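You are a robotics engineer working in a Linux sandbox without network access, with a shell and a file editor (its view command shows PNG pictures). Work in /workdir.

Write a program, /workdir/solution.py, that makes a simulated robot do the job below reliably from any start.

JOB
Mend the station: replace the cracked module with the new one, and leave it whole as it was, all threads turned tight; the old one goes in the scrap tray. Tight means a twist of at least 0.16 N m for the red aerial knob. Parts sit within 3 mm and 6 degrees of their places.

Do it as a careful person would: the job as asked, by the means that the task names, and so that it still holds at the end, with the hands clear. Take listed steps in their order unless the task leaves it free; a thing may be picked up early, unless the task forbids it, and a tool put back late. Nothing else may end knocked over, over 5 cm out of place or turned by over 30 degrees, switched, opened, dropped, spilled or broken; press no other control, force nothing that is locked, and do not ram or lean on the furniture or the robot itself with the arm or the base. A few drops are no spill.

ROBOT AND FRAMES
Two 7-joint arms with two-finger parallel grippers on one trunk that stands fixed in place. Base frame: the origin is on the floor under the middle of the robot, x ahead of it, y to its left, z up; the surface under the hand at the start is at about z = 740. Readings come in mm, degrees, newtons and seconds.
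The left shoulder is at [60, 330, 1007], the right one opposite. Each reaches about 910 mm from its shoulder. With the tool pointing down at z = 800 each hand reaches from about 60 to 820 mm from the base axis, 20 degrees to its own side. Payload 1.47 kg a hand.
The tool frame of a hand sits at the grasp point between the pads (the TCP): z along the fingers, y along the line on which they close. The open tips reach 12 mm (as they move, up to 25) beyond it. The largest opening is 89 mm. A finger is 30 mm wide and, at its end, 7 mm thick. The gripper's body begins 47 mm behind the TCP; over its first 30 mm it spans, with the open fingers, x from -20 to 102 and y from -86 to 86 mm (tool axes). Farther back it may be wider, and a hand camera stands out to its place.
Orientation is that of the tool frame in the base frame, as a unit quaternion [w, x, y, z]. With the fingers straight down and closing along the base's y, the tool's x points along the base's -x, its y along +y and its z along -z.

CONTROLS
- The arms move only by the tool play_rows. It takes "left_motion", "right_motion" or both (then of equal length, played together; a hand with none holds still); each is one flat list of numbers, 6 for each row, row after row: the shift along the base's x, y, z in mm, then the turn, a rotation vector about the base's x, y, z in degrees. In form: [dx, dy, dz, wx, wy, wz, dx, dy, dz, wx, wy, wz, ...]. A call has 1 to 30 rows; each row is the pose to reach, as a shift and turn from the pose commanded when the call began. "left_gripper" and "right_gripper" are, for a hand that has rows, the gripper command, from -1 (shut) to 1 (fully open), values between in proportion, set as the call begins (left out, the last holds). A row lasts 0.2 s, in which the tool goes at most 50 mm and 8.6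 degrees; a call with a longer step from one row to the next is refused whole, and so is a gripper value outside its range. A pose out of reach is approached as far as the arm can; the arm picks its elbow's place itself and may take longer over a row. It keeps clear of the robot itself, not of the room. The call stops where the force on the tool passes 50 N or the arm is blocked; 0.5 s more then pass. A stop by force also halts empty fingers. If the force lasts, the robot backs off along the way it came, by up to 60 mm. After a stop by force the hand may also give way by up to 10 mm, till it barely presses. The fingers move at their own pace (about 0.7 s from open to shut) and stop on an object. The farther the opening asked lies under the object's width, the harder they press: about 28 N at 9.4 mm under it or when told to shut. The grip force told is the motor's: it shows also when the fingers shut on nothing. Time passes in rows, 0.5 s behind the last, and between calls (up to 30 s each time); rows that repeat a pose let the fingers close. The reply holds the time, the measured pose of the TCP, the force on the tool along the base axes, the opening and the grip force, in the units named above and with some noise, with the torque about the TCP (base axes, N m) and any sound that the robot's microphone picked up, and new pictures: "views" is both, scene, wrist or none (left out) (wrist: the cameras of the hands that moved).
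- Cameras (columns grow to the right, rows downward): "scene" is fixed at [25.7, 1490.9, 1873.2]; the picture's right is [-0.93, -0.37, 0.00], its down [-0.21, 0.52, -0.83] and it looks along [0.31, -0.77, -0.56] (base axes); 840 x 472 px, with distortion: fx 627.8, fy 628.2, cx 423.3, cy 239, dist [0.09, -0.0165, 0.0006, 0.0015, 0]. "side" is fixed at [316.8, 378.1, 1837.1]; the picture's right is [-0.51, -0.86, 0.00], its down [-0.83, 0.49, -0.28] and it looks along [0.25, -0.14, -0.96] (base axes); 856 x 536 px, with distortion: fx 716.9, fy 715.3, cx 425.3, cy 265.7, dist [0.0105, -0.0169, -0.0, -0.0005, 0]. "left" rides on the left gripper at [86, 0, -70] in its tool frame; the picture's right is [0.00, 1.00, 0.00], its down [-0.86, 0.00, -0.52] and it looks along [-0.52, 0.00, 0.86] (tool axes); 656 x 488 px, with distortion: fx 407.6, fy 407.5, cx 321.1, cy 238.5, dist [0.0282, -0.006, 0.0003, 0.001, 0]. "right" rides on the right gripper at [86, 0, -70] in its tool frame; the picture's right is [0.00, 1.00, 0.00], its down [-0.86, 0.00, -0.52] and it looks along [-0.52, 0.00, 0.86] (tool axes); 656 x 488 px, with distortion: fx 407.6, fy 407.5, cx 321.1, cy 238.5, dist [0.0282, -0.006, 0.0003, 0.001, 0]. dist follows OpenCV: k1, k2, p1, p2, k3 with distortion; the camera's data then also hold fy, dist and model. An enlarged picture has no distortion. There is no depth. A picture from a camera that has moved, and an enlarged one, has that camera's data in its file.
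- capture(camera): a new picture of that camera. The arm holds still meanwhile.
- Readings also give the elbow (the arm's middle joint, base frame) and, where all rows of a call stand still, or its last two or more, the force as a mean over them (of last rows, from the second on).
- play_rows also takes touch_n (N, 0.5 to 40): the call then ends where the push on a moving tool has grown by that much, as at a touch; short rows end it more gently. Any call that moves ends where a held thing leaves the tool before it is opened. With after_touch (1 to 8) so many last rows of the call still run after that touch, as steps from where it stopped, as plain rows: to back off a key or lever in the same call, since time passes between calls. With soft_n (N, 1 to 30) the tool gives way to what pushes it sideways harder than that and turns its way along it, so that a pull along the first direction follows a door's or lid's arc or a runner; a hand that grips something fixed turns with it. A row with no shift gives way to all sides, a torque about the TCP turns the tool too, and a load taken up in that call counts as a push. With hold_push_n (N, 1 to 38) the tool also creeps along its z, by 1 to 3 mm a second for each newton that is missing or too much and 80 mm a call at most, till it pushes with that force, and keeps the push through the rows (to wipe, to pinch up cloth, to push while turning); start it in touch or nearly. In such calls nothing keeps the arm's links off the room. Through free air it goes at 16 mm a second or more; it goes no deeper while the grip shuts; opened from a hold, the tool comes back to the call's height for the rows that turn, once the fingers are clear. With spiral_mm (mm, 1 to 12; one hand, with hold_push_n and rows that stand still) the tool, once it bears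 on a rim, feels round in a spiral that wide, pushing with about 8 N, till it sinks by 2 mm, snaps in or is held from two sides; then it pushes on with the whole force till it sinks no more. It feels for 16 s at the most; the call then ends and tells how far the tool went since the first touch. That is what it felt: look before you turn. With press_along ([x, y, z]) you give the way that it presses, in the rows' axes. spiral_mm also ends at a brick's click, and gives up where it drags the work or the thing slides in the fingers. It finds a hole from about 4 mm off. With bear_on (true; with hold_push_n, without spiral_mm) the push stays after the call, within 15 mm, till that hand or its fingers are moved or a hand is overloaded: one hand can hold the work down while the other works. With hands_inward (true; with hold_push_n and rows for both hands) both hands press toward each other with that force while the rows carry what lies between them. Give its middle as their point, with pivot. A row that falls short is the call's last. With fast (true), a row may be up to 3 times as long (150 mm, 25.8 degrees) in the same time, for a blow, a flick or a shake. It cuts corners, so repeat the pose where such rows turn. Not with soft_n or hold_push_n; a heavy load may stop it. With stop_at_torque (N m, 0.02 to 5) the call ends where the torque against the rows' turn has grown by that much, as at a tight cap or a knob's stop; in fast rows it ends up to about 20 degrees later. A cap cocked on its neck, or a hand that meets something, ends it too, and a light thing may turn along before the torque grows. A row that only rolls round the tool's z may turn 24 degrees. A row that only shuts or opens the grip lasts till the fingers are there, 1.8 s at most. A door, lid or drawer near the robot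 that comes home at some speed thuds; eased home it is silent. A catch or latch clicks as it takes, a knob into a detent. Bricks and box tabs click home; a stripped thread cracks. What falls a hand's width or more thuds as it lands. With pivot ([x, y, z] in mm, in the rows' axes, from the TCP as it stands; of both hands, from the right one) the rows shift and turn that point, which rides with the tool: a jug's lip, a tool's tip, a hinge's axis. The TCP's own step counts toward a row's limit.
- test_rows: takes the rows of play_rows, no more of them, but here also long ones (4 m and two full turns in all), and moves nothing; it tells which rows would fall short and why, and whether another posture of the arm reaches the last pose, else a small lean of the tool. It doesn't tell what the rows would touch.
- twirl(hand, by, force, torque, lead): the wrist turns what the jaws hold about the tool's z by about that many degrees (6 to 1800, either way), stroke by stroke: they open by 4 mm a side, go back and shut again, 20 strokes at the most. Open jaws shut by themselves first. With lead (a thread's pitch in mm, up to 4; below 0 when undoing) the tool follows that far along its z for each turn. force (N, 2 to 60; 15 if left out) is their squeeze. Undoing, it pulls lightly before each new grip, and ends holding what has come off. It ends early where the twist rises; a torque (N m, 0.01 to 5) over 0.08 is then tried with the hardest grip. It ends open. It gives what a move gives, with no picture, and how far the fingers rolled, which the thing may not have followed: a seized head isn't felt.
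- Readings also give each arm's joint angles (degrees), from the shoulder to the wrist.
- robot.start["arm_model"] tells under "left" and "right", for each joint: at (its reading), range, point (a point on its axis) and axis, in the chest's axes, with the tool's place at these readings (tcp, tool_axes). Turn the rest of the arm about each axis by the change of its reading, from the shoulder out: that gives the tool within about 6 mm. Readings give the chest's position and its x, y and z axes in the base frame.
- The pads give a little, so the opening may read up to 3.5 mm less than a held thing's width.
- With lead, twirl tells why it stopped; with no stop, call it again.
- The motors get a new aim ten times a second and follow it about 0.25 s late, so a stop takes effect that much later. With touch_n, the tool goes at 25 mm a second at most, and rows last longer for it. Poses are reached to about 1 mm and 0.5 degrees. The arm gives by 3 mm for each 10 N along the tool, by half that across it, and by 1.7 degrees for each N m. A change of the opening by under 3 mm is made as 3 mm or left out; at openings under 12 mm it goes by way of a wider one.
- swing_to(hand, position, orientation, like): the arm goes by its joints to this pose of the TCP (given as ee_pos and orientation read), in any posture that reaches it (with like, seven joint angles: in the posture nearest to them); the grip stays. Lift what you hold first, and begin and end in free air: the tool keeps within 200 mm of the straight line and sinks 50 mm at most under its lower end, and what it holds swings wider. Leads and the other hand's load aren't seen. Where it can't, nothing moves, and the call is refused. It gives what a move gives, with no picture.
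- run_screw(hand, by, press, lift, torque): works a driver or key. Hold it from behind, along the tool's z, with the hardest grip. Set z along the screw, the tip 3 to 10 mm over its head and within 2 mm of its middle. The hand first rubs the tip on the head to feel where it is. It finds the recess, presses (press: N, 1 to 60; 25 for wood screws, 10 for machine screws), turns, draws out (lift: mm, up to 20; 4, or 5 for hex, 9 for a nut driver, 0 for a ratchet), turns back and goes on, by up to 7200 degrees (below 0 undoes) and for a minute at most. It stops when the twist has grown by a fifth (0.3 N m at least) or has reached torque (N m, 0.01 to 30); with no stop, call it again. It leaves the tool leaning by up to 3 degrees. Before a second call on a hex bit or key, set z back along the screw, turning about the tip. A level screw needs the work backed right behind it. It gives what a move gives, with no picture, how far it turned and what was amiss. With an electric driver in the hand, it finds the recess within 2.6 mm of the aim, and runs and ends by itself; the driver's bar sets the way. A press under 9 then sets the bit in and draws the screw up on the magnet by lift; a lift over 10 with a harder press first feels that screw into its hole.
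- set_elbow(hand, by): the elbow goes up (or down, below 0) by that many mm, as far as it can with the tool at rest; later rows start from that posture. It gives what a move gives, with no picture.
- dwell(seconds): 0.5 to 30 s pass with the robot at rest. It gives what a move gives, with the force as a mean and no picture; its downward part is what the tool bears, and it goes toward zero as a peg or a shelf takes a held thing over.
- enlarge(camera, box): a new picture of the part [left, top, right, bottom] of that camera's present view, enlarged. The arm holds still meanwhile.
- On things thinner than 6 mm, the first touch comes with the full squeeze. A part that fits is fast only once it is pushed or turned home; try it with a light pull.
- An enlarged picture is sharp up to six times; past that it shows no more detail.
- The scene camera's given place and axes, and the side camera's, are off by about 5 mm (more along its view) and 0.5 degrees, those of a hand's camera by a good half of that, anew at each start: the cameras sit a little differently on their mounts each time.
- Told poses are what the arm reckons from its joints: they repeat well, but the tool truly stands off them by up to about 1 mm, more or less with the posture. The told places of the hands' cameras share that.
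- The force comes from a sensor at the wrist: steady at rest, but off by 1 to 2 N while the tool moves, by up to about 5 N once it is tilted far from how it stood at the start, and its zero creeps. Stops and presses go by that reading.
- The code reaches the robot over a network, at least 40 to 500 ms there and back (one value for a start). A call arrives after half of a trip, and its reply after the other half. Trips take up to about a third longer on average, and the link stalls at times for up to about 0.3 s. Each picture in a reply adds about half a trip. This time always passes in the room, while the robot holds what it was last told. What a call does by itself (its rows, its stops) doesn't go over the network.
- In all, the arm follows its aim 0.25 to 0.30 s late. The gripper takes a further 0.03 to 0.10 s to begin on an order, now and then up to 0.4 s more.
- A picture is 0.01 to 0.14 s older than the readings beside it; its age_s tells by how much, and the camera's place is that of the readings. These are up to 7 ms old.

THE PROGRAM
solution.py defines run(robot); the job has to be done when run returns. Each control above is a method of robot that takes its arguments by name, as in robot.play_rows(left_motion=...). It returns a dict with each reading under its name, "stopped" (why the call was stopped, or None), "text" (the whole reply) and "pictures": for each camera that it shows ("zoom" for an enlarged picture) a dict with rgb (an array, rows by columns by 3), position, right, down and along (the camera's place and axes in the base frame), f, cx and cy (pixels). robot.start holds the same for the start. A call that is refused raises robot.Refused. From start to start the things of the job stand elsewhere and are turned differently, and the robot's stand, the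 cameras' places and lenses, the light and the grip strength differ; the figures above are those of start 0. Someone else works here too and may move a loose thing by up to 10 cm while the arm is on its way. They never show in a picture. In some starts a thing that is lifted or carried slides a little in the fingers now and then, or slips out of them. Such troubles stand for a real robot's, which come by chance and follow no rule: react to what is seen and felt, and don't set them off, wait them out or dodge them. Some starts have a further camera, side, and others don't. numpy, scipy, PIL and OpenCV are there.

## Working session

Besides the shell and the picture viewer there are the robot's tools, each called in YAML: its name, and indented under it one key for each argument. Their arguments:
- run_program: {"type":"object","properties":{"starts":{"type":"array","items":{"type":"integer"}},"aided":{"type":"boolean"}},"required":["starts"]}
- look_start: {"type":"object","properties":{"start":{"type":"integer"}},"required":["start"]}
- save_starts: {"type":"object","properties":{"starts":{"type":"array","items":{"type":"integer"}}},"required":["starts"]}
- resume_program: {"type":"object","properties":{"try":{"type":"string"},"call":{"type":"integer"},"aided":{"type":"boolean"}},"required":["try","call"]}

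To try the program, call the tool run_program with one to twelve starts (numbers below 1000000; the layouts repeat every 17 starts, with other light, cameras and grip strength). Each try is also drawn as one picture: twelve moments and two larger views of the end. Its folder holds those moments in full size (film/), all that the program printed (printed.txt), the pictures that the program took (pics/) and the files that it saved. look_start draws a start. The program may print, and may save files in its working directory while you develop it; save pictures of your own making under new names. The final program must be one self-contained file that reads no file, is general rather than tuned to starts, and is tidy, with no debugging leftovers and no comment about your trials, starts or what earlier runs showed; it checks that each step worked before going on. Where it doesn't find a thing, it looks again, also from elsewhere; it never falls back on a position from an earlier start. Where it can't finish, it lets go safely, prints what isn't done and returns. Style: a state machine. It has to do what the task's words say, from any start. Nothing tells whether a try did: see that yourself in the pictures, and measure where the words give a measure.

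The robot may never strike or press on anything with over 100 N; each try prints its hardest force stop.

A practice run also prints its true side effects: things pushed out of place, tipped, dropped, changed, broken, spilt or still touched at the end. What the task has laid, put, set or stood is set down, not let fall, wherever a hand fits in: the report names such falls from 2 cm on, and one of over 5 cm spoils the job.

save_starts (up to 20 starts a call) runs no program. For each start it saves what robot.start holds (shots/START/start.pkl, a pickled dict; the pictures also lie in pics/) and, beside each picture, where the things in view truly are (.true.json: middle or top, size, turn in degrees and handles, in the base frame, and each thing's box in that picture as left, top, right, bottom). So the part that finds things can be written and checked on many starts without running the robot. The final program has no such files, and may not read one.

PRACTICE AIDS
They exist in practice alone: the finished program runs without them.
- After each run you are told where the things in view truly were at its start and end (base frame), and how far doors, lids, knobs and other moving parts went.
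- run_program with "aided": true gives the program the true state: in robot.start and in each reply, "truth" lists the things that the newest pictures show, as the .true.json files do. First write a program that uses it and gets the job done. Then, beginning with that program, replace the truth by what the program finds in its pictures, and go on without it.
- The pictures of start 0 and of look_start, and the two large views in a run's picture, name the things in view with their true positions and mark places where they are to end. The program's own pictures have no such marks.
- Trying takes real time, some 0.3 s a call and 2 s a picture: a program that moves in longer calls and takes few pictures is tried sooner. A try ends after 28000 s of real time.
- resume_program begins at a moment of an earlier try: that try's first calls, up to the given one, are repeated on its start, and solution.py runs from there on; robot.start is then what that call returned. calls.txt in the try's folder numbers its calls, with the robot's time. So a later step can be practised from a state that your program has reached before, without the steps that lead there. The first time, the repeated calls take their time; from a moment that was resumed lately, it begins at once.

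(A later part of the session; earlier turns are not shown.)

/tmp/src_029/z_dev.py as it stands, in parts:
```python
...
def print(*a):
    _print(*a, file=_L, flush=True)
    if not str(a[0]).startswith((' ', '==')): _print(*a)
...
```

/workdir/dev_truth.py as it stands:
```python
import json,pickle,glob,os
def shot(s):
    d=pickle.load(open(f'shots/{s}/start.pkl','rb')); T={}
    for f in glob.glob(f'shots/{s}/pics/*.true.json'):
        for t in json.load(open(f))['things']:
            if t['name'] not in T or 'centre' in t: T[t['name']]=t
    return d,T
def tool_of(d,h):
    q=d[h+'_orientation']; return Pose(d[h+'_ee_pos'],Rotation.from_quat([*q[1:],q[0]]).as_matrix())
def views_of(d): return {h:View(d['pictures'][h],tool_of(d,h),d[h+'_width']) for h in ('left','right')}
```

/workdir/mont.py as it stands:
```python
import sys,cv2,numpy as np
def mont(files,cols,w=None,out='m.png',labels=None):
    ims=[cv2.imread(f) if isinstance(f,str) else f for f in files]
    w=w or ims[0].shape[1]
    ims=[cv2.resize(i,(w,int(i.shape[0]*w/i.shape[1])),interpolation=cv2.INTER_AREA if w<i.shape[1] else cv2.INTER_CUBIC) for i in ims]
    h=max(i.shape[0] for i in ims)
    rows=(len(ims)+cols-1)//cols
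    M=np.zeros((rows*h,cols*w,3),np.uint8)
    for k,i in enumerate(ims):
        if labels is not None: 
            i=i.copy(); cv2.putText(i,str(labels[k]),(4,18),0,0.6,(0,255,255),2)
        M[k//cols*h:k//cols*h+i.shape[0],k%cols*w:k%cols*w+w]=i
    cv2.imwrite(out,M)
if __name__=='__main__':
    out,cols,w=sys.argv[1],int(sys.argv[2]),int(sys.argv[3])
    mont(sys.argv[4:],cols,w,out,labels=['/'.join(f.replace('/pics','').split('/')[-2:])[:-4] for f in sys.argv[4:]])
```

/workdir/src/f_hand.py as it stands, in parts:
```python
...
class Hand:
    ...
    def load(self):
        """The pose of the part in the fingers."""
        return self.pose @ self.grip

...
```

```bash
cd /workdir; grep -v "fit v" runs/042_start201/log.txt | sed -n 1,400p | grep -n "==\|CAL" | head -20; grep -A28 "== take_off solar" runs/042_start201/log.txt | cut -c1-170 | head -40
```

```text
2:== survey  t=0 call 0
7:== measure_station  t=13 call 2
28:  CAL [ 1.28 -0.26  0.49] [0.05 0.18 0.1 ] [691.   63.7 748. ]
29:== find_part scrap tray t=48 call 22
34:== find_part new module t=69 call 26
39:== unscrew aerial knob t=76 call 30
86:== park aerial knob t=198 call 76
95:== measure_station aerial knob t=213 call 84
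116:  CAL [ 1.46 -0.25  0.79] [0.05 0.14 0.06] [691.04  63.49 748.  ]
117:== take_off solar array t=247 call 104
126:== park solar array t=277 call 112
135:== take_off crew module t=292 call 120
137:== recover crew module t=292 call 120
140:== measure_station crew module t=296 call 122
161:  CAL [ 1.52 -0.13  0.48] [0.06 0.12 0.04] [691.16  63.56 748.  ]
162:== take_off crew module t=326 call 142
164:== recover crew module t=326 call 142
166:== measure_station crew module t=334 call 143
187:  CAL [ 1.41 -0.07  0.59] [0.07 0.11 0.04] [691.26  63.42 748.  ]
188:== take_off crew module t=361 call 163
== take_off solar array t=247 call 104
  #105 l2  @651.6 80.3 1055.6 e 0.8 -0.2 0.6 h22 J[21, 40, 3, 44, -2, 94, -134] s11 w88.8 P 0.2 0.0 0.0 T0.02  
  #106 swing l @[ 650   80 1055] m0.0 J[23, 40, 0, 44, 0, 94, -108] w88.8  
  #107 l2  @680.2 68.0 983.1 e 0.2 -0.2 -0.9 h48 J[22, 47, 0, 44, 0, 87, -108] s11 w88.8 P 0.4 0.0 -0.6 T0.01  
  view 17 (call 108) 
    fit v17 stand6 q0.78 p0.4 @691.1 63.7 748.0 y0.0 l0.0 mv 0.1 0.2 0.0 r 0.0 0.0 0.0 | T 1.1 -0.3 0.5 y117.0 l0
  #109 l1  @687.6 65.2 963.5 e 0.2 0.2 -0.5 h48 J[22, 50, 0, 43, 0, 86, -108] s11 w50.0 P -0.1 0.0 0.6 T0.02  
  #110 l8 touch3 @691.7 63.3 929.4 e 0.7 -0.2 0.4 h48 J[22, 50, 0, 49, 0, 80, -108] s17 w50.0 P -0.1 0.0 0.8 T0.0  
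  #111 l2  @690.7 64.2 929.0 e -0.3 0.7 -0.0 h48 J[22, 50, 0, 49, 0, 80, -108] s17 w28.8 P -2.6 1.3 1.3 T0.01  
  #112 l11 touch4.0 @691.5 63.9 971.7 e 0.5 0.4 -0.3 h48 J[22, 53, 0, 35, 0, 90, -108] s4 w28.8 P -0.1 0.0 0.4 T0.0  
== park solar array t=277 call 112
  #113 l3  @650.9 80.6 1054.2 e 0.4 -0.0 -0.8 h48 J[22, 40, 1, 44, 0, 94, -108] s12 w28.8 P 0.0 0.2 0.4 T0.01  
  #114 swing l @[ 395  220 1055] m0.7 J[17, -24, 0, 126, 0, 78, -113] w28.8  
  #115 l6  @395.8 220.0 822.0 e 0.6 -0.2 0.0 h48 J[18, -7, 0, 151, 0, 35, -113] s365 w28.8 P 0.1 0.2 0.5 T0.0  
  view 18 (call 116) solar array [395, 219, 804, -116, 0]
    fit v18 solar1 q0.73 p0.4 @395.5 218.8 795.5 y63.9 l0.6 mv 0.9 -0.5 -0.5 r 0.1 -0.4 -0.4 | T 0.4 -0.3 1.5 y-0.1 l0
  #117 l1  @396.0 220.9 807.8 e 0.4 -0.4 0.3 h48 J[18, -4, 0, 152, 0, 32, -114] s367 w28.8 P -0.5 0.0 0.0 T-0.01  
  #118 l14 touch3 @395.4 221.1 767.5 e -0.2 -0.2 12.0 h48 J[18, 3, 0, 153, 0, 23, -115] s372 w28.8 P 0.0 -0.2 0.2 T0.01 TOUCH 
  #119 l2  @395.5 221.2 767.5 e 0.1 0.1 0.0 h48 J[18, 3, 0, 153, 0, 24, -114] s371 w44.5 P -0.1 0.0 0.4 T0.01  
  #120 l3  @395.6 221.4 822.8 e 0.2 0.3 0.3 h48 J[18, -7, 0, 151, 0, 35, -114] s365 w44.5 P -0.2 -0.3 0.2 T-0.01  
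== take_off crew module t=292 call 120
Setback in take_off: the crew module is out of reach
== recover crew module t=292 call 120
  #121 l2  @395.8 221.0 822.9 e 0.4 -0.1 0.4 h48 J[18, -7, 0, 151, 0, 35, -114] s364 w55.2 P 0.0 -0.1 0.1 T0.0  
  #122 l6  @395.5 221.4 1055.2 e 0.1 0.3 0.2 h48 J[18, -24, 0, 126, 0, 78, -114] s243 w55.2 P 0.0 -0.2 0.3 T0.0  
== measure_station crew module t=296 call 122
  #123 l1  @395.6 221.4 1055.4 e 0.2 0.3 0.4 h48 J[18, -24, 0, 126, 0, 78, -114] s244 w88.8 P -0.3 0.0 0.2 T0.0  
  #124 swing l @[ 650   80 1054] m0.9 J[21, 40, 3, 45, -2, 94, -134] w88.8  
  #125 l1  @660.0 76.7 1037.9 e 0.3 -0.0 -0.1 h22 J[21, 42, 3, 43, -2, 93, -134] s10 w88.8 P 0.1 0.0 -0.3 T0.0  
```

```bash
cd /workdir; awk '/DROP aerial knob/{f=1} f' runs/042_start204/log.txt | grep -v "^  #" | cut -c1-150 | head -40
```

```text
DROP aerial knob here [378 281 795]
Setback in fetch_for_rod: the aerial knob has slipped out of the fingers
== recover aerial knob t=615 call 306
== find_part aerial knob t=618 call 308
  view 47 (call 312) aeria knob [427, 291, 751, -53, 122]
    fit v47 aerial1 q0.17 p0.0 @376.8 280.6 740.0 y-72.4 l0.0 mv -2.2 -0.8 0.0 r 0.0 -0.0 0.0 | T -50.2 -10.4 5.5 y-19.4 l122
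    fit v47 aerial1 q0.32 p0.0 @364.3 276.0 745.8 y-75.0 l25.6 mv -14.7 -5.5 5.8 r 18.0 18.2 -0.1 | T -57.6 -20.0 9.6 y-22.0 l122
    fit v47 aerial1 q0.45 p1.0 @419.9 293.1 738.7 y-72.4 l0.3 mv -1.3 4.1 -1.3 r -0.1 -0.3 -0.0 | T -7.1 2.1 4.2 y-19.4 l122
    fit v47 aerial1 q0.50 p1.0 @421.7 288.6 747.0 y-72.4 l3.4 mv 0.5 -0.3 2.0 r 2.6 -2.2 0.0 | T -5.9 -3.1 12.4 y-19.4 l122
    fit v47 aerial1 q0.47 p1.0 @427.6 286.7 762.6 y-10.7 l114.3 mv 0.3 1.2 1.1 r -2.7 -7.0 5.0 | T -14.3 -2.5 4.8 y42.3 l122
    fit v47 aerial1 q0.33 p0.0 @413.1 315.9 762.4 y134.6 l111.5 mv 2.7 1.9 0.9 r 4.5 17.5 10.6 | T -13.4 9.5 5.3 y-172.4 l122
  view 48 (call 316) 
  view 49 (call 320) 
    fit v49 aerial1 q0.45 p1.0 @433.8 274.4 766.3 y-59.2 l104.9 mv 1.8 0.4 1.8 r 0.6 2.9 8.7 | T -3.3 -4.3 11.1 y-6.2 l122
    fit v49 aerial1 q0.42 p1.0 @422.1 288.5 740.0 y-60.0 l0.0 mv 0.6 -0.3 0.0 r -0.0 -0.0 0.0 | T -4.9 -2.5 5.5 y-7.0 l122
    fit v49 aerial1 q0.51 p1.0 @423.5 290.2 746.8 y-59.0 l13.0 mv 2.0 1.4 1.8 r 13.0 -1.0 0.3 | T -3.7 -4.5 11.9 y-6.0 l122
    fit v49 aerial1 q0.40 p0.8 @431.9 284.4 755.0 y-8.0 l110.1 mv 1.4 -2.9 -6.5 r -3.0 -3.2 0.3 | T -10.6 -7.0 -1.6 y45.0 l122
== fetch_for_rod aerial knob t=642 call 320
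  view 50 (call 324) 
    fit v50 aerial1 q0.38 p1.0 @422.3 286.8 739.1 y-59.0 l0.4 mv -1.3 -3.4 -0.9 r -0.2 -0.3 0.0 | T -4.8 -4.1 4.6 y-6.0 l122
    fit v50 aerial1 q0.52 p1.0 @419.5 292.9 749.5 y-59.6 l36.4 mv -4.0 2.7 2.7 r 20.9 14.4 0.2 | T -4.0 -7.2 11.7 y-6.6 l122
    fit v50 aerial1 q0.38 p0.9 @422.9 284.8 739.6 y-59.0 l0.0 mv -0.6 1.0 -0.4 r 0.0 -0.0 0.0 | T -4.1 -6.2 5.1 y-6.0 l122
    fit v50 aerial1 q0.41 p1.0 @423.2 285.1 742.2 y-59.1 l3.3 mv -0.3 1.3 -2.8 r -0.6 -3.2 -0.0 | T -4.7 -5.8 7.7 y-6.1 l122
    fit v50 aerial1 q0.56 p1.0 @421.9 285.7 759.3 y-98.0 l128.8 mv 2.2 7.2 -2.2 r -22.4 12.2 16.7 | T -8.5 7.1 -2.1 y-45.0 l122
    fit v50 aerial1 q0.41 p0.9 @425.9 317.9 749.5 y136.2 l96.3 mv -5.5 8.9 -12.0 r -3.3 17.9 10.4 | T -7.1 11.6 -3.3 y-170.8 l122
== fetch_for_rod aerial knob t=650 call 324
== fetch_to_move aerial knob t=650 call 324
== take_off solar array t=650 call 324
  view 51 (call 328) 
    fit v51 stand6 q0.71 p0.4 @616.3 272.5 748.0 y0.0 l0.0 mv 0.1 -0.4 0.0 r 0.0 0.0 0.0 | T 1.3 0.5 0.5 y93.0 l0
== park solar array t=670 call 332
  view 52 (call 336) solar array [514, 460, 812, -93, 0]
    fit v52 solar1 q0.68 p0.8 @514.7 459.9 802.6 y87.1 l0.3 mv 0.4 0.7 0.7 r -0.2 -0.1 0.1 | T 0.8 -0.1 0.6 y0.1 l0
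== fetch_to_move aerial knob t=682 call 340
== take_off crew module t=682 call 340
  view 53 (call 344) solar array [516, 460, 758, -93, 0]
    fit v53 stand5 q0.73 p0.9 @616.2 272.6 748.0 y0.0 l0.0 mv 0.1 -0.3 0.0 r 0.0 0.0 0.0 | T 1.2 0.6 0.5 y93.0 l0
== park crew module t=697 call 348
  view 54 (call 352) crew modul [621, 503, 817, -86, 0]
    fit v54 crew1 q0.87 p1.0 @621.0 504.7 804.6 y-0.1 l0.1 mv -0.1 -0.4 -0.0 r 0.1 -0.1 -0.0 | T 0.0 1.7 0.6 y85.9 l0
```

```bash
cd /workdir; ls shots | tr '\n' ' '; ls shots/3 shots/3/pics; ls runs/042_start201 | head -20; python3 - <<'E'
import json,glob
print(open(glob.glob('shots/3/pics/*scene*true.json')[0]).read()[:400])
E
```

```text
0 1 10 11 12 13 14 15 16 17 18 19 2 20 21 22 23 24 25 26 27 28 29 3 30 31 32 33 34 35 36 4 5 6 7 8 9 shots/3:
pics
start.pkl

shots/3/pics:
000_left.json
000_left.png
000_left.true.json
000_right.json
000_right.png
000_right.true.json
000_scene.json
000_scene.png
000_scene.true.json
000_side.json
000_side.png
000_side.true.json
calls.txt
film
film.png
log.txt
pics
printed.txt
solution.py
v1.pkl
v10.pkl
v11.pkl
v12.pkl
v13.pkl
v14.pkl
v15.pkl
v16.pkl
v17.pkl
v18.pkl
v19.pkl
v2.pkl
v20.pkl
{"time_s": 0.0, "things": [{"name": "station stand", "centre": [606.0, 121.0, 840.0], "size": [120.0, 120.0, 185.0], "yaw": -67.0, "tilt": 0, "foot_top_z": [748.0, 933.0], "box": [395, 327, 452, 362]}, {"name": "engine module", "centre": [606.0, 121.0, 795.0], "size": [40.0, 40.0, 22.0], "yaw": -67.0, "tilt": 0, "foot_top_z": [784.0, 806.0], "box": [414, 328, 433, 336]}, {"name": "new module", "ce
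```

save_starts:
  starts: [1000,1017,1034,1051,1068,1085,1102,1119,1136,1153,1010,1027,1044,1061,1078,1095,1112,1129,1146,1163]

```text
shots/1000: start.pkl, pics/000_scene.true.json, pics/000_right.true.json, pics/000_left.true.json, pics/000_side.true.json
shots/1017: start.pkl, pics/000_scene.true.json, pics/000_right.true.json, pics/000_left.true.json, pics/000_side.true.json
shots/1034: start.pkl, pics/000_scene.true.json, pics/000_right.true.json, pics/000_left.true.json, pics/000_side.true.json
shots/1051: start.pkl, pics/000_scene.true.json, pics/000_right.true.json, pics/000_left.true.json, pics/000_side.true.json
shots/1068: start.pkl, pics/000_scene.true.json, pics/000_right.true.json, pics/000_left.true.json, pics/000_side.true.json
shots/1085: start.pkl, pics/000_scene.true.json, pics/000_right.true.json, pics/000_left.true.json, pics/000_side.true.json
shots/1102: start.pkl, pics/000_scene.true.json, pics/000_right.true.json, pics/000_left.true.json, pics/000_side.true.json
shots/1119: start.pkl, pics/000_scene.true.json, pics/000_right.true.json, pics/000_left.true.json, pics/000_side.true.json
shots/1136: start.pkl, pics/000_scene.true.json, pics/000_right.true.json, pics/000_left.true.json, pics/000_side.true.json
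shots/1153: start.pkl, pics/000_scene.true.json, pics/000_right.true.json, pics/000_left.true.json, pics/000_side.true.json
shots/1010: start.pkl, pics/000_scene.true.json, pics/000_right.true.json, pics/000_left.true.json, pics/000_side.true.json
shots/1027: start.pkl, pics/000_scene.true.json, pics/000_right.true.json, pics/000_left.true.json, pics/000_side.true.json
shots/1044: start.pkl, pics/000_scene.true.json, pics/000_right.true.json, pics/000_left.true.json, pics/000_side.true.json
shots/1061: start.pkl, pics/000_scene.true.json, pics/000_right.true.json, pics/000_left.true.json, pics/000_side.true.json
shots/1078: start.pkl, pics/000_scene.true.json, pics/000_right.true.json, pics/000_left.true.json, pics/000_side.true.json
shots/1095: start.pkl, pics/000_scene.true.json, pics/000_right.true.json, pics/000_left.true.json, pics/000_side.true.json
shots/1112: start.pkl, pics/000_scene.true.json, pics/000_right.true.json, pics/000_left.true.json, pics/000_side.true.json
shots/1129: start.pkl, pics/000_scene.true.json, pics/000_right.true.json, pics/000_left.true.json, pics/000_side.true.json
shots/1146: start.pkl, pics/000_scene.true.json, pics/000_right.true.json, pics/000_left.true.json, pics/000_side.true.json
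shots/1163: start.pkl, pics/000_scene.true.json, pics/000_right.true.json, pics/000_left.true.json, pics/000_side.true.json
```

```bash
cd /workdir; python3 - <<'E'
import json,glob,numpy as np,collections
D=collections.defaultdict(list)
for d in glob.glob('shots/*'):
    s=int(d.split('/')[1]); T={}
    for f in glob.glob(d+'/pics/*true.json'):
        for t in json.load(open(f))['things']: T[t['name']]=t
    c=T['station stand']['centre']; D[s%17].append((s,c[0],c[1],np.hypot(c[0]-60,c[1]-330)))
for k in sorted(D): print(k,' '.join(f'{x:.0f},{y:.0f}({r:.0f})' for s,x,y,r in sorted(D[k])))
E
grep -h "CAL" runs/0[23]*_start14/log.txt runs/0[23]*_start31/log.txt 2>/dev/null | head -5; ls -d runs/*start14 runs/*start31
```

```text
0 615,272(558) 615,271(558) 615,271(558)
1 561,235(510) 561,235(510) 561,235(510)
2 550,320(490) 550,320(490) 550,320(490)
3 606,121(585) 606,121(585)
4 592,94(582) 592,94(582)
5 640,268(583) 640,268(583)
6 563,133(540) 563,133(540)
7 705,106(683) 705,106(683) 705,106(683) 705,106(683) 705,106(683) 705,106(683) 705,106(683) 705,106(683) 705,106(683) 705,106(683) 705,106(683) 705,106(683)
8 568,275(511) 569,274(512)
9 709,210(660) 709,210(660)
10 575,126(554) 575,126(554)
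11 610,131(585) 610,131(585)
12 588,191(546) 588,191(546)
13 595,-5(631) 595,-5(631)
14 690,64(684) 690,64(684) 690,64(684) 690,64(684) 690,64(684) 690,64(684) 690,64(684) 690,64(684) 690,64(684) 690,64(684) 690,64(684) 690,64(684)
15 606,2(637) 606,2(637)
16 661,163(624) 661,163(624)
  CAL [-3.06 -1.82  2.69] [0.16 0.09 0.1 ] [688.99  63.99 748.01]
  CAL [-3.15 -2.11  2.78] [0.12 0.08 0.1 ] [689.06  63.62 748.02]
  CAL [-2.97 -2.04  2.84] [0.15 0.06 0.09] [689.19  63.35 748.02]
runs/028_start14ls: cannot access 'runs/*start31': No such file or directory
```

```bash
cd /workdir; for s in 205 206 209 210; do echo "--- $s"; awk '/DROP aerial knob/{f=1} /== start_thread/{f=0} f' runs/042_start$s/log.txt | grep -v "^  #" | grep -v "fit v.* q0.[0-4]" | cut -c1-140 | head -24; done; cat dev_geom.py | head -40
```

```text
--- 205
DROP aerial knob high [ 335  191 1028]
Setback in fetch_for_rod: the aerial knob has slipped out of the fingers
== recover aerial knob t=878 call 378
== find_part aerial knob t=879 call 379
  view 61 (call 383) aeria knob [360, 128, 750, -145, 123]
    fit v61 aerial1 q0.67 p1.0 @353.4 135.3 758.1 y-82.5 l22.8 mv -2.1 0.4 13.1 r -9.1 -20.8 0.3 | T -12.5 9.8 23.3 y62.5 l123
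== fetch_for_rod aerial knob t=884 call 383
  view 62 (call 387) 
    fit v62 aerial1 q0.54 p1.0 @354.3 133.6 757.3 y-157.2 l124.9 mv 11.3 3.1 -4.2 r -11.9 15.7 -6.3 | T 7.7 7.3 -2.1 y-12.2 l123
== fetch_for_rod aerial knob t=893 call 387
== fetch_to_move aerial knob t=893 call 387
Setback in fetch_to_move: no hand can get at the aerial knob
== recover aerial knob t=893 call 387
== find_part aerial knob t=901 call 388
  view 63 (call 392) 
    fit v63 aerial1 q0.52 p1.0 @351.0 134.2 756.6 y-155.2 l144.6 mv -3.3 0.6 -0.7 r -6.3 19.0 3.9 | T 0.5 7.4 -6.8 y-10.2 l123
    fit v63 aerial1 q0.52 p1.0 @358.7 132.4 750.5 y-157.7 l11.0 mv 1.7 -2.5 5.5 r -9.3 5.9 0.0 | T 0.4 7.1 16.7 y-12.7 l123
== fetch_for_rod aerial knob t=908 call 392
  view 64 (call 396) 
    fit v64 aerial1 q0.57 p1.0 @355.6 136.3 756.9 y-163.0 l33.7 mv -3.0 3.9 6.3 r -22.7 4.7 0.0 | T -1.4 17.0 20.6 y-18.0 l123
    fit v64 aerial1 q0.54 p1.0 @356.8 138.4 755.5 y-159.7 l21.0 mv 2.2 6.8 10.5 r -20.4 4.8 -0.3 | T -1.8 16.1 20.9 y-14.7 l123
    fit v64 aerial1 q0.82 p1.0 @353.1 138.7 757.5 y114.0 l123.5 mv 0.3 -4.6 -4.0 r 14.7 7.5 -7.5 | T -1.1 -1.7 -1.5 y-101.0 l123
== fetch_for_rod aerial knob t=919 call 396
== fetch_to_move aerial knob t=919 call 396
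--- 206
DROP aerial knob here [363 461 794]
Setback in fetch_for_rod: the aerial knob has slipped out of the fingers
== recover aerial knob t=648 call 304
== find_part aerial knob t=652 call 306
  view 48 (call 310) aeria knob [366, 456, 756, -68, 0]
    fit v48 aerial1 q0.84 p1.0 @363.8 454.2 738.2 y-26.2 l0.3 mv -0.2 -7.4 -1.8 r -0.2 0.3 0.0 | T -2.1 -1.8 -1.3 y41.8 l0
    fit v48 aerial1 q0.84 p1.0 @363.1 454.5 736.5 y-26.2 l0.7 mv -0.9 -7.1 -3.5 r 0.2 0.6 0.0 | T -2.8 -1.6 -3.0 y41.8 l0
== fetch_for_rod aerial knob t=656 call 310
  view 49 (call 314) aeria knob [383, 512, 756, -69, 0]
    fit v49 aerial1 q0.82 p1.0 @380.7 511.6 738.4 y-26.2 l0.3 mv -2.7 4.2 -1.6 r -0.3 0.1 -0.0 | T -2.2 -0.3 -1.1 y42.8 l0
    fit v49 aerial1 q0.83 p1.0 @381.0 511.1 738.8 y-26.2 l1.1 mv -2.4 3.8 -6.2 r -1.0 -0.4 -0.0 | T -2.1 -0.6 -0.7 y42.8 l0
== fetch_for_rod aerial knob t=663 call 314
  view 50 (call 318) aeria knob [393, 547, 756, -67, 0]
    fit v50 aerial1 q0.80 p1.0 @390.7 545.9 738.2 y-26.2 l0.1 mv -3.8 2.8 -1.8 r -0.1 0.0 -0.0 | T -2.3 -1.0 -1.3 y40.8 l0
    fit v50 aerial1 q0.81 p1.0 @390.9 545.8 738.4 y-26.2 l0.5 mv -3.6 2.6 -6.6 r -0.4 -0.3 0.0 | T -2.2 -1.1 -1.1 y40.8 l0
== fetch_for_rod aerial knob t=672 call 318
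  view 51 (call 322) 
    fit v51 aerial1 q0.79 p1.0 @390.5 545.9 738.3 y-26.2 l0.4 mv -0.3 -0.1 -1.7 r 0.2 0.3 -0.0 | T -2.5 -1.2 -1.2 y40.8 l0
    fit v51 aerial1 q0.78 p1.0 @390.4 545.9 738.1 y-26.2 l0.2 mv -0.4 -0.1 -1.9 r 0.2 0.2 -0.0 | T -2.6 -1.2 -1.4 y40.8 l0
  view 52 (call 325) 
    fit v52 aerial1 q0.67 p1.0 @391.2 545.5 739.5 y-26.2 l0.3 mv 0.7 -0.3 -0.5 r -0.1 -0.2 0.0 | T -1.9 -1.4 -0.0 y40.8 l0
    fit v52 aerial1 q0.71 p1.0 @391.4 545.3 739.6 y-26.2 l1.1 mv 0.9 -0.6 -0.4 r -1.0 -1.1 0.0 | T -1.8 -1.5 0.1 y40.8 l0
== thread_on aerial knob t=693 call 327
  view 53 (call 331) aeria knob [548, 320, 974, 88, 1]
--- 209
DROP aerial knob tumble [401 287 826]
Setback in fetch_for_rod: the aerial knob has slipped out of the fingers
== recover aerial knob t=740 call 349
== find_part aerial knob t=743 call 351
  view 58 (call 355) aeria knob [433, 184, 756, -59, 0]
    fit v58 aerial1 q0.67 p1.0 @433.1 182.5 737.7 y-67.3 l0.3 mv 4.0 -2.0 -2.3 r 0.3 0.1 -0.0 | T 0.2 -1.6 -1.8 y-8.3 l0
    fit v58 aerial1 q0.71 p1.0 @433.4 182.4 736.7 y-67.3 l1.4 mv 4.3 -2.1 -8.3 r 1.0 0.9 0.0 | T 0.7 -1.9 -2.8 y-8.3 l0
== fetch_for_rod aerial knob t=749 call 355
  view 59 (call 359) 
    fit v59 aerial1 q0.76 p1.0 @432.9 182.9 738.1 y-67.3 l0.2 mv -0.2 0.4 -1.9 r 0.2 0.1 -0.0 | T -0.1 -1.1 -1.4 y-8.3 l0
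    fit v59 aerial1 q0.76 p1.0 @433.3 183.1 737.5 y-67.3 l0.3 mv 0.2 0.6 -2.5 r -0.1 -0.4 0.0 | T 0.2 -1.0 -2.0 y-8.3 l0
  view 60 (call 362) 
    fit v60 aerial1 q0.66 p1.0 @433.2 182.9 738.5 y-67.3 l0.4 mv 0.3 0.0 -1.5 r -0.3 0.3 0.0 | T 0.3 -1.0 -1.0 y-8.3 l0
    fit v60 aerial1 q0.68 p1.0 @433.2 182.9 738.4 y-67.3 l0.9 mv 0.3 -0.0 -1.6 r -0.8 0.7 -0.0 | T 0.4 -0.9 -1.1 y-8.3 l0
== thread_on aerial knob t=773 call 364
  view 61 (call 368) aeria knob [640, 267, 975, -149, 1]
    fit v61 aerial1 q0.63 p1.0 @640.6 265.1 956.5 y-146.2 l0.3 mv -1.2 -0.9 1.0 r -0.4 0.1 -0.0 | T 0.6 -2.0 -2.0 y2.8 l1
    fit v61 aerial1 q0.63 p1.0 @640.6 265.1 956.4 y-146.2 l0.3 mv -1.2 -0.9 1.1 r -0.4 0.2 -0.0 | T 0.6 -2.0 -2.1 y2.8 l1
    fit v61 stand6 q0.67 p0.2 @640.7 266.9 748.0 y0.0 l0.0 mv 0.2 0.1 0.0 r 0.0 0.0 0.0 | T -0.3 -1.1 0.5 y46.0 l0
--- 210
DROP aerial knob here [333 100 795]
Setback in fetch_for_rod: the aerial knob has slipped out of the fingers
== recover aerial knob t=640 call 301
== find_part aerial knob t=643 call 303
  view 47 (call 307) aeria knob [306, 136, 750, 44, 123]
    fit v47 aerial1 q0.63 p1.0 @315.7 127.2 746.4 y17.2 l12.7 mv 2.8 0.6 1.4 r 6.3 -11.0 0.5 | T 6.5 -10.6 12.5 y-26.8 l123
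    fit v47 aerial1 q0.95 p1.0 @313.0 126.9 756.5 y-83.4 l122.6 mv 0.1 8.9 -5.0 r -18.8 6.8 18.0 | T -0.2 2.9 -2.4 y-127.4 l123
== fetch_for_rod aerial knob t=647 call 307
== fetch_to_move aerial knob t=647 call 307
  view 48 (call 311) 
    fit v48 aerial1 q0.70 p1.0 @313.5 124.5 759.3 y-94.0 l122.9 mv 0.6 -2.5 2.8 r -3.2 4.8 -4.1 | T 0.5 0.4 0.4 y-138.0 l123
  view 49 (call 314) 
    fit v49 aerial1 q0.64 p1.0 @314.3 123.8 759.6 y-93.2 l124.1 mv 0.7 -0.7 0.3 r -1.0 -0.7 -0.1 | T 1.4 -0.4 0.4 y-137.2 l123
== stand_up aerial knob t=674 call 316
== find_part aerial knob t=690 call 323
  view 50 (call 327) aeria knob [334, 99, 756, 129, 0]
    fit v50 aerial1 q0.82 p1.0 @334.4 100.4 738.6 y63.8 l0.3 mv -0.7 0.6 -1.4 r 0.3 0.1 -0.0 | T 0.4 1.3 -0.9 y-65.2 l0
    fit v50 aerial1 q0.84 p1.0 @334.4 100.5 737.8 y63.8 l0.4 mv -0.7 0.7 -2.2 r -0.4 -0.1 0.0 | T 0.3 1.6 -1.7 y-65.2 l0
== fetch_for_rod aerial knob t=696 call 327
  view 51 (call 331) 
    fit v51 aerial1 q0.69 p1.0 @334.5 100.4 739.3 y63.8 l0.0 mv 0.1 0.0 -0.7 r -0.0 -0.0 0.0 | T 0.5 1.4 -0.2 y-65.2 l0
    fit v51 aerial1 q0.71 p1.0 @334.5 100.9 738.3 y63.8 l0.6 mv 0.1 0.5 -1.7 r -0.8 -0.3 -0.0 | T 0.4 2.1 -1.2 y-65.2 l0
  view 52 (call 334) 
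    fit v52 aerial1 q0.60 p1.0 @334.3 100.8 739.4 y63.8 l0.3 mv -0.3 0.4 -0.6 r -0.1 0.3 -0.0 | T 0.3 1.8 -0.1 y-65.2 l0
import glob as _g
for _f in sorted(_g.glob('src/[a-e]_*.py')): exec(open(_f).read())
np.set_printoptions(precision=2,suppress=True,linewidth=200)
exec(open('dev_truth.py').read())
from mont import mont
import time
def load(f,mount=None):
    d=pickle.load(open(glob.glob('runs/%s_*/%s.pkl'%tuple(f.split('/')))[0],'rb')); return View(d['pic'],Pose(d['p'],d['R']),d['w'],mount)
def draw(view,pts,scale=1,im=None):
    im=cv2.resize(view.rgb[:,:,::-1].copy(),None,fx=scale,fy=scale,interpolation=cv2.INTER_CUBIC) if im is None else im
    for u in view.project(pts): cv2.circle(im,tuple(np.rint(((u+.5)*scale-.5)*8).astype(int)),6,(0,255,0),-1,cv2.LINE_AA,3)
    return im
def rv(run,n):
    d=pickle.load(open(f'runs/{run}/v{n}.pkl','rb')); v=View(d['pic'],Pose(d['p'],d['R']),d['w'],Pose(*d['mount'])); v.truth=d['truth']; return v
```

```bash
cd /workdir; for s in 200 205; do echo "--- $s"; awk '/DROP cracked/{f=1} /== scrap/{f=0} f' runs/042_start$s/log.txt | grep -v "^  #" | grep -v "fit v.* q0.[0-4]" | grep -v "== recover" | cut -c1-140 | head -22; done; cat src/e_fitting.py | sed -n 1,135p
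```

```text
--- 200
DROP cracked module away [435  24 920]
Setback in take_off: the cracked module has slipped out of the fingers
== find_part cracked module t=378 call 172
  view 24 (call 176) crack modul [176, -150, 755, 180, 90]
  view 25 (call 180) 
  view 26 (call 187) crack modul [176, -149, 755, -180, 90]
    fit v26 cracked1 q0.86 p1.0 @172.4 -172.2 756.3 y0.8 l89.9 mv -11.5 -0.5 -11.7 r 0.6 -6.2 -10.2 | T -3.6 -3.2 1.3 y-179.2 l90
    fit v26 cracked1 q0.87 p1.0 @172.3 -172.1 756.2 y0.8 l89.8 mv 3.8 -3.1 -11.8 r -0.8 -11.7 9.6 | T -3.6 -3.1 1.3 y-179.2 l90
== fetch_for_tray cracked module t=426 call 187
== fetch_to_move cracked module t=426 call 187
  view 27 (call 191) crack modul [176, -150, 755, 180, 90]
    fit v27 cracked1 q0.82 p1.0 @178.5 -174.0 757.6 y-0.9 l90.2 mv 6.2 -1.9 1.4 r -0.5 -3.4 0.2 | T 2.5 -4.0 2.5 y179.1 l90
  view 28 (call 194) 
    fit v28 cracked1 q0.84 p1.0 @178.2 -174.0 757.8 y-3.0 l90.8 mv -0.3 -0.0 0.3 r -0.6 0.0 0.0 | T 2.2 -4.0 2.6 y177.0 l90
== stand_up cracked module t=456 call 196
== find_part cracked module t=470 call 204
  view 29 (call 208) crack modul [653, -308, 768, 18, 0]
    fit v29 cracked1 q0.72 p1.0 @647.9 -308.0 749.1 y144.4 l0.1 mv -1.7 -2.9 1.1 r -0.1 0.0 0.0 | T -5.1 0.1 1.1 y126.4 l0
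    fit v29 cracked1 q0.77 p1.0 @643.8 -305.1 746.0 y144.5 l6.8 mv -5.8 0.0 -2.0 r 4.0 5.5 0.1 | T -7.3 1.5 -2.1 y126.5 l0
== fetch_for_tray cracked module t=474 call 208
== fetch_to_move cracked module t=474 call 208
Setback in fetch_to_move: no hand can get at the cracked module
--- 205
DROP cracked module away [390 264 920]
Setback in take_off: the cracked module has slipped out of the fingers
== find_part cracked module t=406 call 170
  view 24 (call 174) solar array [358, 362, 750, -112, 0]; crack modul [418, 213, 763, -23, 90]
    fit v24 cracked1 q0.83 p0.9 @409.2 194.4 763.8 y-124.2 l90.2 mv 2.7 -4.4 -4.2 r -0.2 0.1 6.4 | T -0.8 -0.3 0.7 y-101.2 l90
== fetch_for_tray cracked module t=412 call 174
== fetch_to_move cracked module t=412 call 174
Setback in fetch_to_move: no hand can get at the cracked module
== find_part cracked module t=432 call 175
  view 25 (call 179) 
    fit v25 cracked1 q0.84 p1.0 @409.4 194.8 763.7 y71.9 l89.5 mv 0.1 0.4 -0.1 r 0.7 -0.3 0.2 | T -0.7 0.2 0.9 y94.9 l90
== fetch_for_tray cracked module t=438 call 179
== fetch_to_move cracked module t=438 call 179
Setback in fetch_to_move: no hand can get at the cracked module
== find_part cracked module t=442 call 180
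  view 26 (call 184) 
    fit v26 cracked1 q0.83 p0.9 @409.9 194.4 763.8 y127.0 l90.0 mv 0.5 -0.4 0.1 r -0.4 0.2 -0.1 | T -0.1 -0.2 0.8 y150.0 l90
== fetch_for_tray cracked module t=449 call 184
== fetch_to_move cracked module t=449 call 184
Setback in fetch_to_move: no hand can get at the cracked module
== find_part cracked module t=452 call 185
  view 27 (call 189) 
# ----------------------------------------------------------------------------- finding things
# A body is a list of (part, pose) in the body's own frame.  A doubt is six numbers: how far the
# body may be shifted along, and turned about, each of three axes.

Fit = namedtuple("Fit", "pose quality")


def alone(part):
    return [(part, ORIGIN)]


def placed(body, pose):
    return [(shape, pose @ place) for part, place in body for shape in (*part.shapes, *part.limbs)]


def hidden(points, eye, solids):
    """Which of the points the solids hide from the eye."""
    steps = np.concatenate([np.arange(1.0, 40, 1.5), np.arange(40.0, 200, 2.5)])
    rays = points[:, None] + unit(eye - points)[:, None] * steps[:, None]
    covered = np.zeros(len(points), bool)
    for shape, pose in solids:
        covered[~covered] = shape.holds(pose.inner(rays[~covered])).any(1)
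    return covered


def visible_edges(view, body, pose, others=(), most=700):
    """The points and tangents of a body's edges that this view should show."""
    solids, eye = placed(body, pose), view.camera.p
    pieces = [(at.outer(p), t @ at.R.T) for shape, at in solids for p, t in shape.edges(at.inner(eye))]
    points, tangents = (np.concatenate(column) for column in zip(*pieces))
    keep = np.flatnonzero(view.shows(points))
    keep = keep[::1 + len(keep) // most]
    keep = keep[~hidden(points[keep], eye, solids + list(others))]
    return points[keep], tangents[keep]


def paint_share(view, body, pose, shifts=np.zeros((1, 3))):
    """For each shift of a body, the share of its paint that the picture shows in the right places."""
    coloured = [(part, place) for part, place in body if part.hue is not None] or body
    return np.mean([view.painted((pose @ place).outer(part.core) + shifts[:, None], part.hue).mean(1)
                    for part, place in coloured], 0)


def wears_its_paint(view, part, pose):
    """Whether a part has its colour as far as the view shows it.  One with limbs is known by its shape."""
    points = pose.outer(part.core)
    return bool(part.limbs) or view.painted(points, part.hue).sum() >= max(0.3 * view.shows(points).sum(), 1)


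def shift_grid(half_x, half_y, step):
    xs, ys = (np.linspace(-half, half, 2 * int(np.ceil(half / step)) + 1) for half in (half_x, half_y))
    return np.stack(np.meshgrid(xs, ys, 0.0), -1).reshape(-1, 3)


def candidates(view, body, guess, radius, turns=(0,), others=()):
    """Rough fits of a body up to radius beside the guess, the best first and no two in one place."""
    found, grid = [], shift_grid(radius, radius, 6)
    for angle in turns:
        pose = guess.turned(angle)
        likely = grid[paint_share(view, body, pose, grid) >= 0.45]
        tiles = np.rint(likely / 80)
        for tile in np.unique(tiles, axis=0):
            inside = likely[np.all(tiles == tile, 1)]
            middle = pose.shifted((inside.min(0) + inside.max(0)) / 2)
            points, tangents = visible_edges(view, body, middle, others, most=250)
            if len(points) >= 20:
                shifts = shift_grid(*np.ptp(inside, axis=0)[:2] / 2 + 3, 2.5 / view.scale(middle.p))
                scores = view.edge_scores(points, tangents, points + shifts[:, None], 2.0)
                best = middle.shifted(shifts[np.argmax(scores)])
                found.append(Fit(best, scores.max() * paint_share(view, body, best)[0] ** 0.5))
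    found.sort(key=lambda fit: -fit.quality)
    return [fit for i, fit in enumerate(found) if all(apart(fit.pose.p, other.pose.p) > 15 for other in found[:i])]


def anneal(view, body, pose, doubt, others, axes, random):
    """The pose within the doubt that lays the edges best, by drawing ever closer round the good ones."""
    points, tangents = visible_edges(view, body, pose, others, most=250)
    if len(points) < 20:
        return pose
    pivot = Pose(points.mean(0), axes)
    own, draws = pivot.inner(points), random.uniform(-1, 1, (2500, 6))
    for blur, spread in ((4.0, 0.2), (4.0, 0.12), (2.0, 0.07), (2.0, 0.04), (1.0, 0.02), (1.0, 0.0)):
        motions = draws * doubt
        moved = pivot.outer(own @ turn(-motions[:, 3:]) + motions[:, None, :3])
        best = np.argsort(-view.edge_scores(points, tangents, moved, blur))[:40]
        draws = np.clip(np.tile(draws[best], (20, 1)) + random.normal(0, spread, (800, 6)), -1, 1)
    return pivot @ Pose(motions[best[0], :3], turn(motions[best[0], 3:])) @ pivot.inverse() @ pose


def motion_slopes(view, points, normals, frame):
    """How far each edge moves across itself in the picture per mm and degree of a motion in frame."""
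    here = view.project(points)
    slope = np.stack([np.sum((view.project(points + 0.05 * e) - here) * normals, 1) / 0.05 for e in frame.R.T], 1)
    return np.hstack([slope, np.radians(np.cross(frame.inner(points), slope))])


def tukey(residuals, limit):
    return np.maximum(1 - (residuals / limit) ** 2, 0) ** 2


def refine(view, body, pose, doubt, others, axes):
    """Pull a body's edges onto the nearest ones of the picture; the quality is the share that meet one."""
    moved = np.zeros(6)
    for i, reach in enumerate((4, 3, 2, 1.5, 1.5)):
        if i % 2 == 0:
            points, tangents = visible_edges(view, body, pose, others)
            if len(points) < 20:
                return Fit(pose, 0.0)
            own_points, own_tangents = pose.inner(points), tangents @ pose.R
        points = pose.outer(own_points)
        normals = view.normals(points, own_tangents @ pose.R.T)
        offsets, strengths = view.nearest_edges(view.project(points), normals, reach)
        slopes = motion_slopes(view, points, normals, Pose(pose.p, axes)) * doubt
        step = np.zeros(6)
        for limit in (1.6 * reach, reach, 0.8 * reach):
            weighted = slopes.T * (strengths * tukey(offsets - slopes @ step, limit))
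            step = np.linalg.solve(weighted @ slopes + 8 * np.eye(6), weighted @ offsets - 8 * moved)
        moved += step
        pose = Pose(pose.p + axes @ (step * doubt)[:3], turn(axes @ (step * doubt)[3:]) @ pose.R)
    met = (strengths > 0) * tukey(offsets - slopes @ step, 1.6) * np.minimum(1.5 * strengths + 0.2, 1)
    return Fit(pose, float(met.sum() / max(len(met), 70)))      # a few edges prove little


def fit_near(view, body, guess, doubt, others=(), axes=np.eye(3)):
    """The best fit of a body within the doubt round the guess."""
    doubt, random = np.array(doubt, float), np.random.default_rng(0)
    plain = refine(view, body, guess, doubt, others, axes)
    starts = [anneal(view, body, guess, doubt, others, axes, random) for _ in range(3)]
    best = max((refine(view, body, start, doubt, others, axes) for start in starts), key=lambda fit: fit.quality)
    return best if best.quality > plain.quality + 0.015 else plain


def best_turn(views, part, pose, others):
    """The pose of a part, turned about its own axis by as little as lays its limbs best on those in the views."""
    limbs = alone(replace(part, shapes=[]))
```

```bash
cd /workdir; sed -n 135,220p src/e_fitting.py; cat trec.py
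```

```text
    limbs = alone(replace(part, shapes=[]))
    others = [*others, *((shape, pose) for shape in part.shapes)]

    def score(view, turned):
        points, tangents = visible_edges(view, limbs, turned, others, most=400)
        edges = view.edge_scores(points, tangents, points[None], 2.0)[0] if len(points) >= 8 else 0.0
        return edges * len(points) * (0.2 + paint_share(view, limbs, turned)[0] if part.hue else 1)

    turns = [pose @ ORIGIN.turned(angle) for angle in np.arange(-part.period / 2, part.period / 2, 2.5)]
    return max(turns, key=lambda turned: sum(score(view, turned) for view in views))


def calibrate(sightings, body, mount):
    """The camera's mount and the body's place that agree best with its fits, given as (view, pose)."""
    seen = []
    for view, pose in sightings:
        points, tangents = visible_edges(view, body, pose, most=300)
        seen.append((view, pose.inner(points), view.project(points), view.normals(points, tangents)))
    start = Pose([*np.mean([pose.p[:2] for view, pose in sightings], 0), BOARD_Z])

    def residuals(x):
        misfits = [x / [3, 3, 3, 0.3, 0.3, 0.3, 20, 20, 0.2, 0.5]]
        for view, own, pixels, normals in seen:
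            view.camera = view.told @ Pose(x[:3], turn(x[3:6]))
            misses = view.project(start.shifted(x[6:9]).turned(x[9]).outer(own)) - pixels
            misfits.append(0.3 * np.sum(misses * normals, 1))
        return np.concatenate(misfits)

    x = least_squares(residuals, np.r_[mount.p, turn_vector(mount.R), np.zeros(4)]).x
    residuals(x)
    return Pose(x[:3], turn(x[3:6])), start.shifted(x[6:9])


class Floor:
    """A map of the table: where the board lies, and where board and table have been seen to be bare."""
    CELL, CORNER, SHAPE = 5.0, np.array([275.0, -500.0]), (130, 280)

    def __init__(self):
        xy = self.CORNER + self.CELL * np.moveaxis(np.indices(self.SHAPE), 0, -1)
        self.places = np.dstack([xy, np.full(self.SHAPE, (TABLE_Z + BOARD_Z) / 2)])
        self.votes = {hue: np.zeros(self.SHAPE, "f4") for hue in (WOOD, None)}
        self.barred = np.pad(np.zeros(np.array(self.SHAPE) - 2, bool), 1, constant_values=True)
        self.board = self.bare = None

    def add(self, view):
        for hue, votes in self.votes.items():
            votes += view.shows(self.places) * np.where(view.painted(self.places, hue, 0.25), 2, -1)
        wood, grey = (cv2.medianBlur(np.sign(votes), 5) for votes in self.votes.values())
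        self.board = self.find_board(wood)
        inset = self.inset(self.board.inner(self.places))
        bare = np.where(inset > 0, grey > 0, wood > 0) & (np.abs(inset) > self.CELL) & ~self.barred
        bare &= self.board.inner(self.places)[..., 0] < BOARD_HALF[0]
        self.bare = self.CELL * cv2.distanceTransform(bare.astype(np.uint8), cv2.DIST_L2, 5)

    @staticmethod
    def inset(points):
        """How far points, given in the board's frame, lie inside its edges."""
        return np.min(BOARD_HALF - np.abs(points[..., :2]), -1)

    def find_board(self, wood):
        """The pose of the rectangle that has wood just outside its edges and none just inside."""
        offsets, fits = self.CELL * np.moveaxis(np.mgrid[-55:56, -92:93, :1], 0, -1)[:, :, 0], []
        for angle in np.arange(-12, 12.1, 0.75):
            inset = self.inset(offsets @ about_z(angle))
            scores = cv2.filter2D(wood, -1, -np.sign(inset) * (np.abs(inset) < 25), borderType=cv2.BORDER_CONSTANT)
            fits.append(Fit(Pose(self.places.reshape(-1, 3)[scores.argmax()], about_z(angle)), scores.max()))
        return max(fits, key=lambda fit: fit.quality).pose

    def bar(self, point, radius):
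        distances = np.linalg.norm((self.places - point)[..., :2], axis=2)
        self.barred |= distances < radius
        self.bare = np.minimum(self.bare, distances - radius)

    def room(self, points):
        """How far round each point the surface is bare and level."""
        cells = np.clip(np.rint((points[..., :2] - self.CORNER) / self.CELL).astype(int), 0, np.array(self.SHAPE) - 1)
        return self.bare[cells[..., 0], cells[..., 1]]

    def height(self, points):
        return np.where(self.inset(self.board.inner(points)) > 0, BOARD_Z, TABLE_Z)

    def before_leaflet(self, points):
        """How far points are in front of the leaflet, which leans back from the board's far edge."""
        return BOARD_HALF[0] - self.board.inner(points)[..., 0] + 0.4 * (points[..., 2] - BOARD_Z)


import os; os.environ['OMP_NUM_THREADS']=os.environ['OPENBLAS_NUM_THREADS']='1'
exec(open('dev_geom.py').read())
for f in ('f_hand','g_plan','h_job'): exec(open(f'src/{f}.py').read())
import re,sys
from multiprocessing import Pool
cv2.setNumThreads(1)
P={'aerial':KNOB,'solar':ARRAY,'crew':CREW,'habitat':RING,'new':NEW,'cracked':CRACKED,'scrap':TRAY}
TN={'stand': 'station stand', 'aerial knob': 'red aerial knob'}
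def one(run):
    out=[];state=None;seen=set();j=Job.__new__(Job);j.table=T=Table()
    for n in range(1,9): T.floor.add(rv(run,n))
    for l in open(f'runs/{run}/log.txt'):
        if l.startswith('=='): state=l.split()[1]
        m=re.match(r'\s+fit v(\d+) ([a-z]+)1 q(\S+) p\S+ @(\S+) (\S+) (\S+) y(\S+) l(\S+) mv (\S+) (\S+) (\S+) r \S+ \S+ (\S+)',l)
        if not m or not state.startswith(('fetch','find')) or (m[1],m[2]) in seen or len(seen)>22: continue
        seen.add((m[1],m[2])); x=[float(a) for a in m.groups()[2:]]; part=P[m[2]]
        if x[5]>50: continue
        v=rv(run,int(m[1])); s=v.truth['station stand']['centre']; T.stand=Pose([*s[:2],748])
        T.stack={p:Pose(p.seat*UP,about_z(v.truth[TN.get(p.name,p.name)]['yaw'])) for p in BROKEN+[NEW] if p is not part and apart(v.truth.get(TN.get(p.name,p.name),{'centre':[0,0]})['centre'],s)<6}
        guess=Pose(np.array(x[1:4])-x[6:9],about_z(x[4]-x[9])); t0=time.time()
        pose=j.recognise(v,part,guess); t=v.truth[TN.get(part.name,part.name)]
        if pose is None: out.append((run,m[1],m[2],None,apart(guess.p,t['centre']),0,0)); continue
        c=pose.outer((13.25 if part is RING else part.height/2)*UP)
        out.append((run,m[1],m[2],c-t['centre'],apart(guess.p,t['centre']),pose.lean,time.time()-t0))
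    return out
if __name__=='__main__':
    runs=[d[5:] for p in sys.argv[1:] for d in sorted(glob.glob(f'runs/{p}*'))]
    with Pool(os.cpu_count()) as p: R=sum(p.map(one,runs,1),[])
    for r in R:
        if r[3] is None or np.hypot(*r[3][:2])>3.2 or abs(r[3][2])>2.5 or r[5]>2: print(*r[:4],'moved %.0f lean %.1f'%r[4:6])
    print(len(R),'mean time',np.mean([r[6] for r in R]))
```

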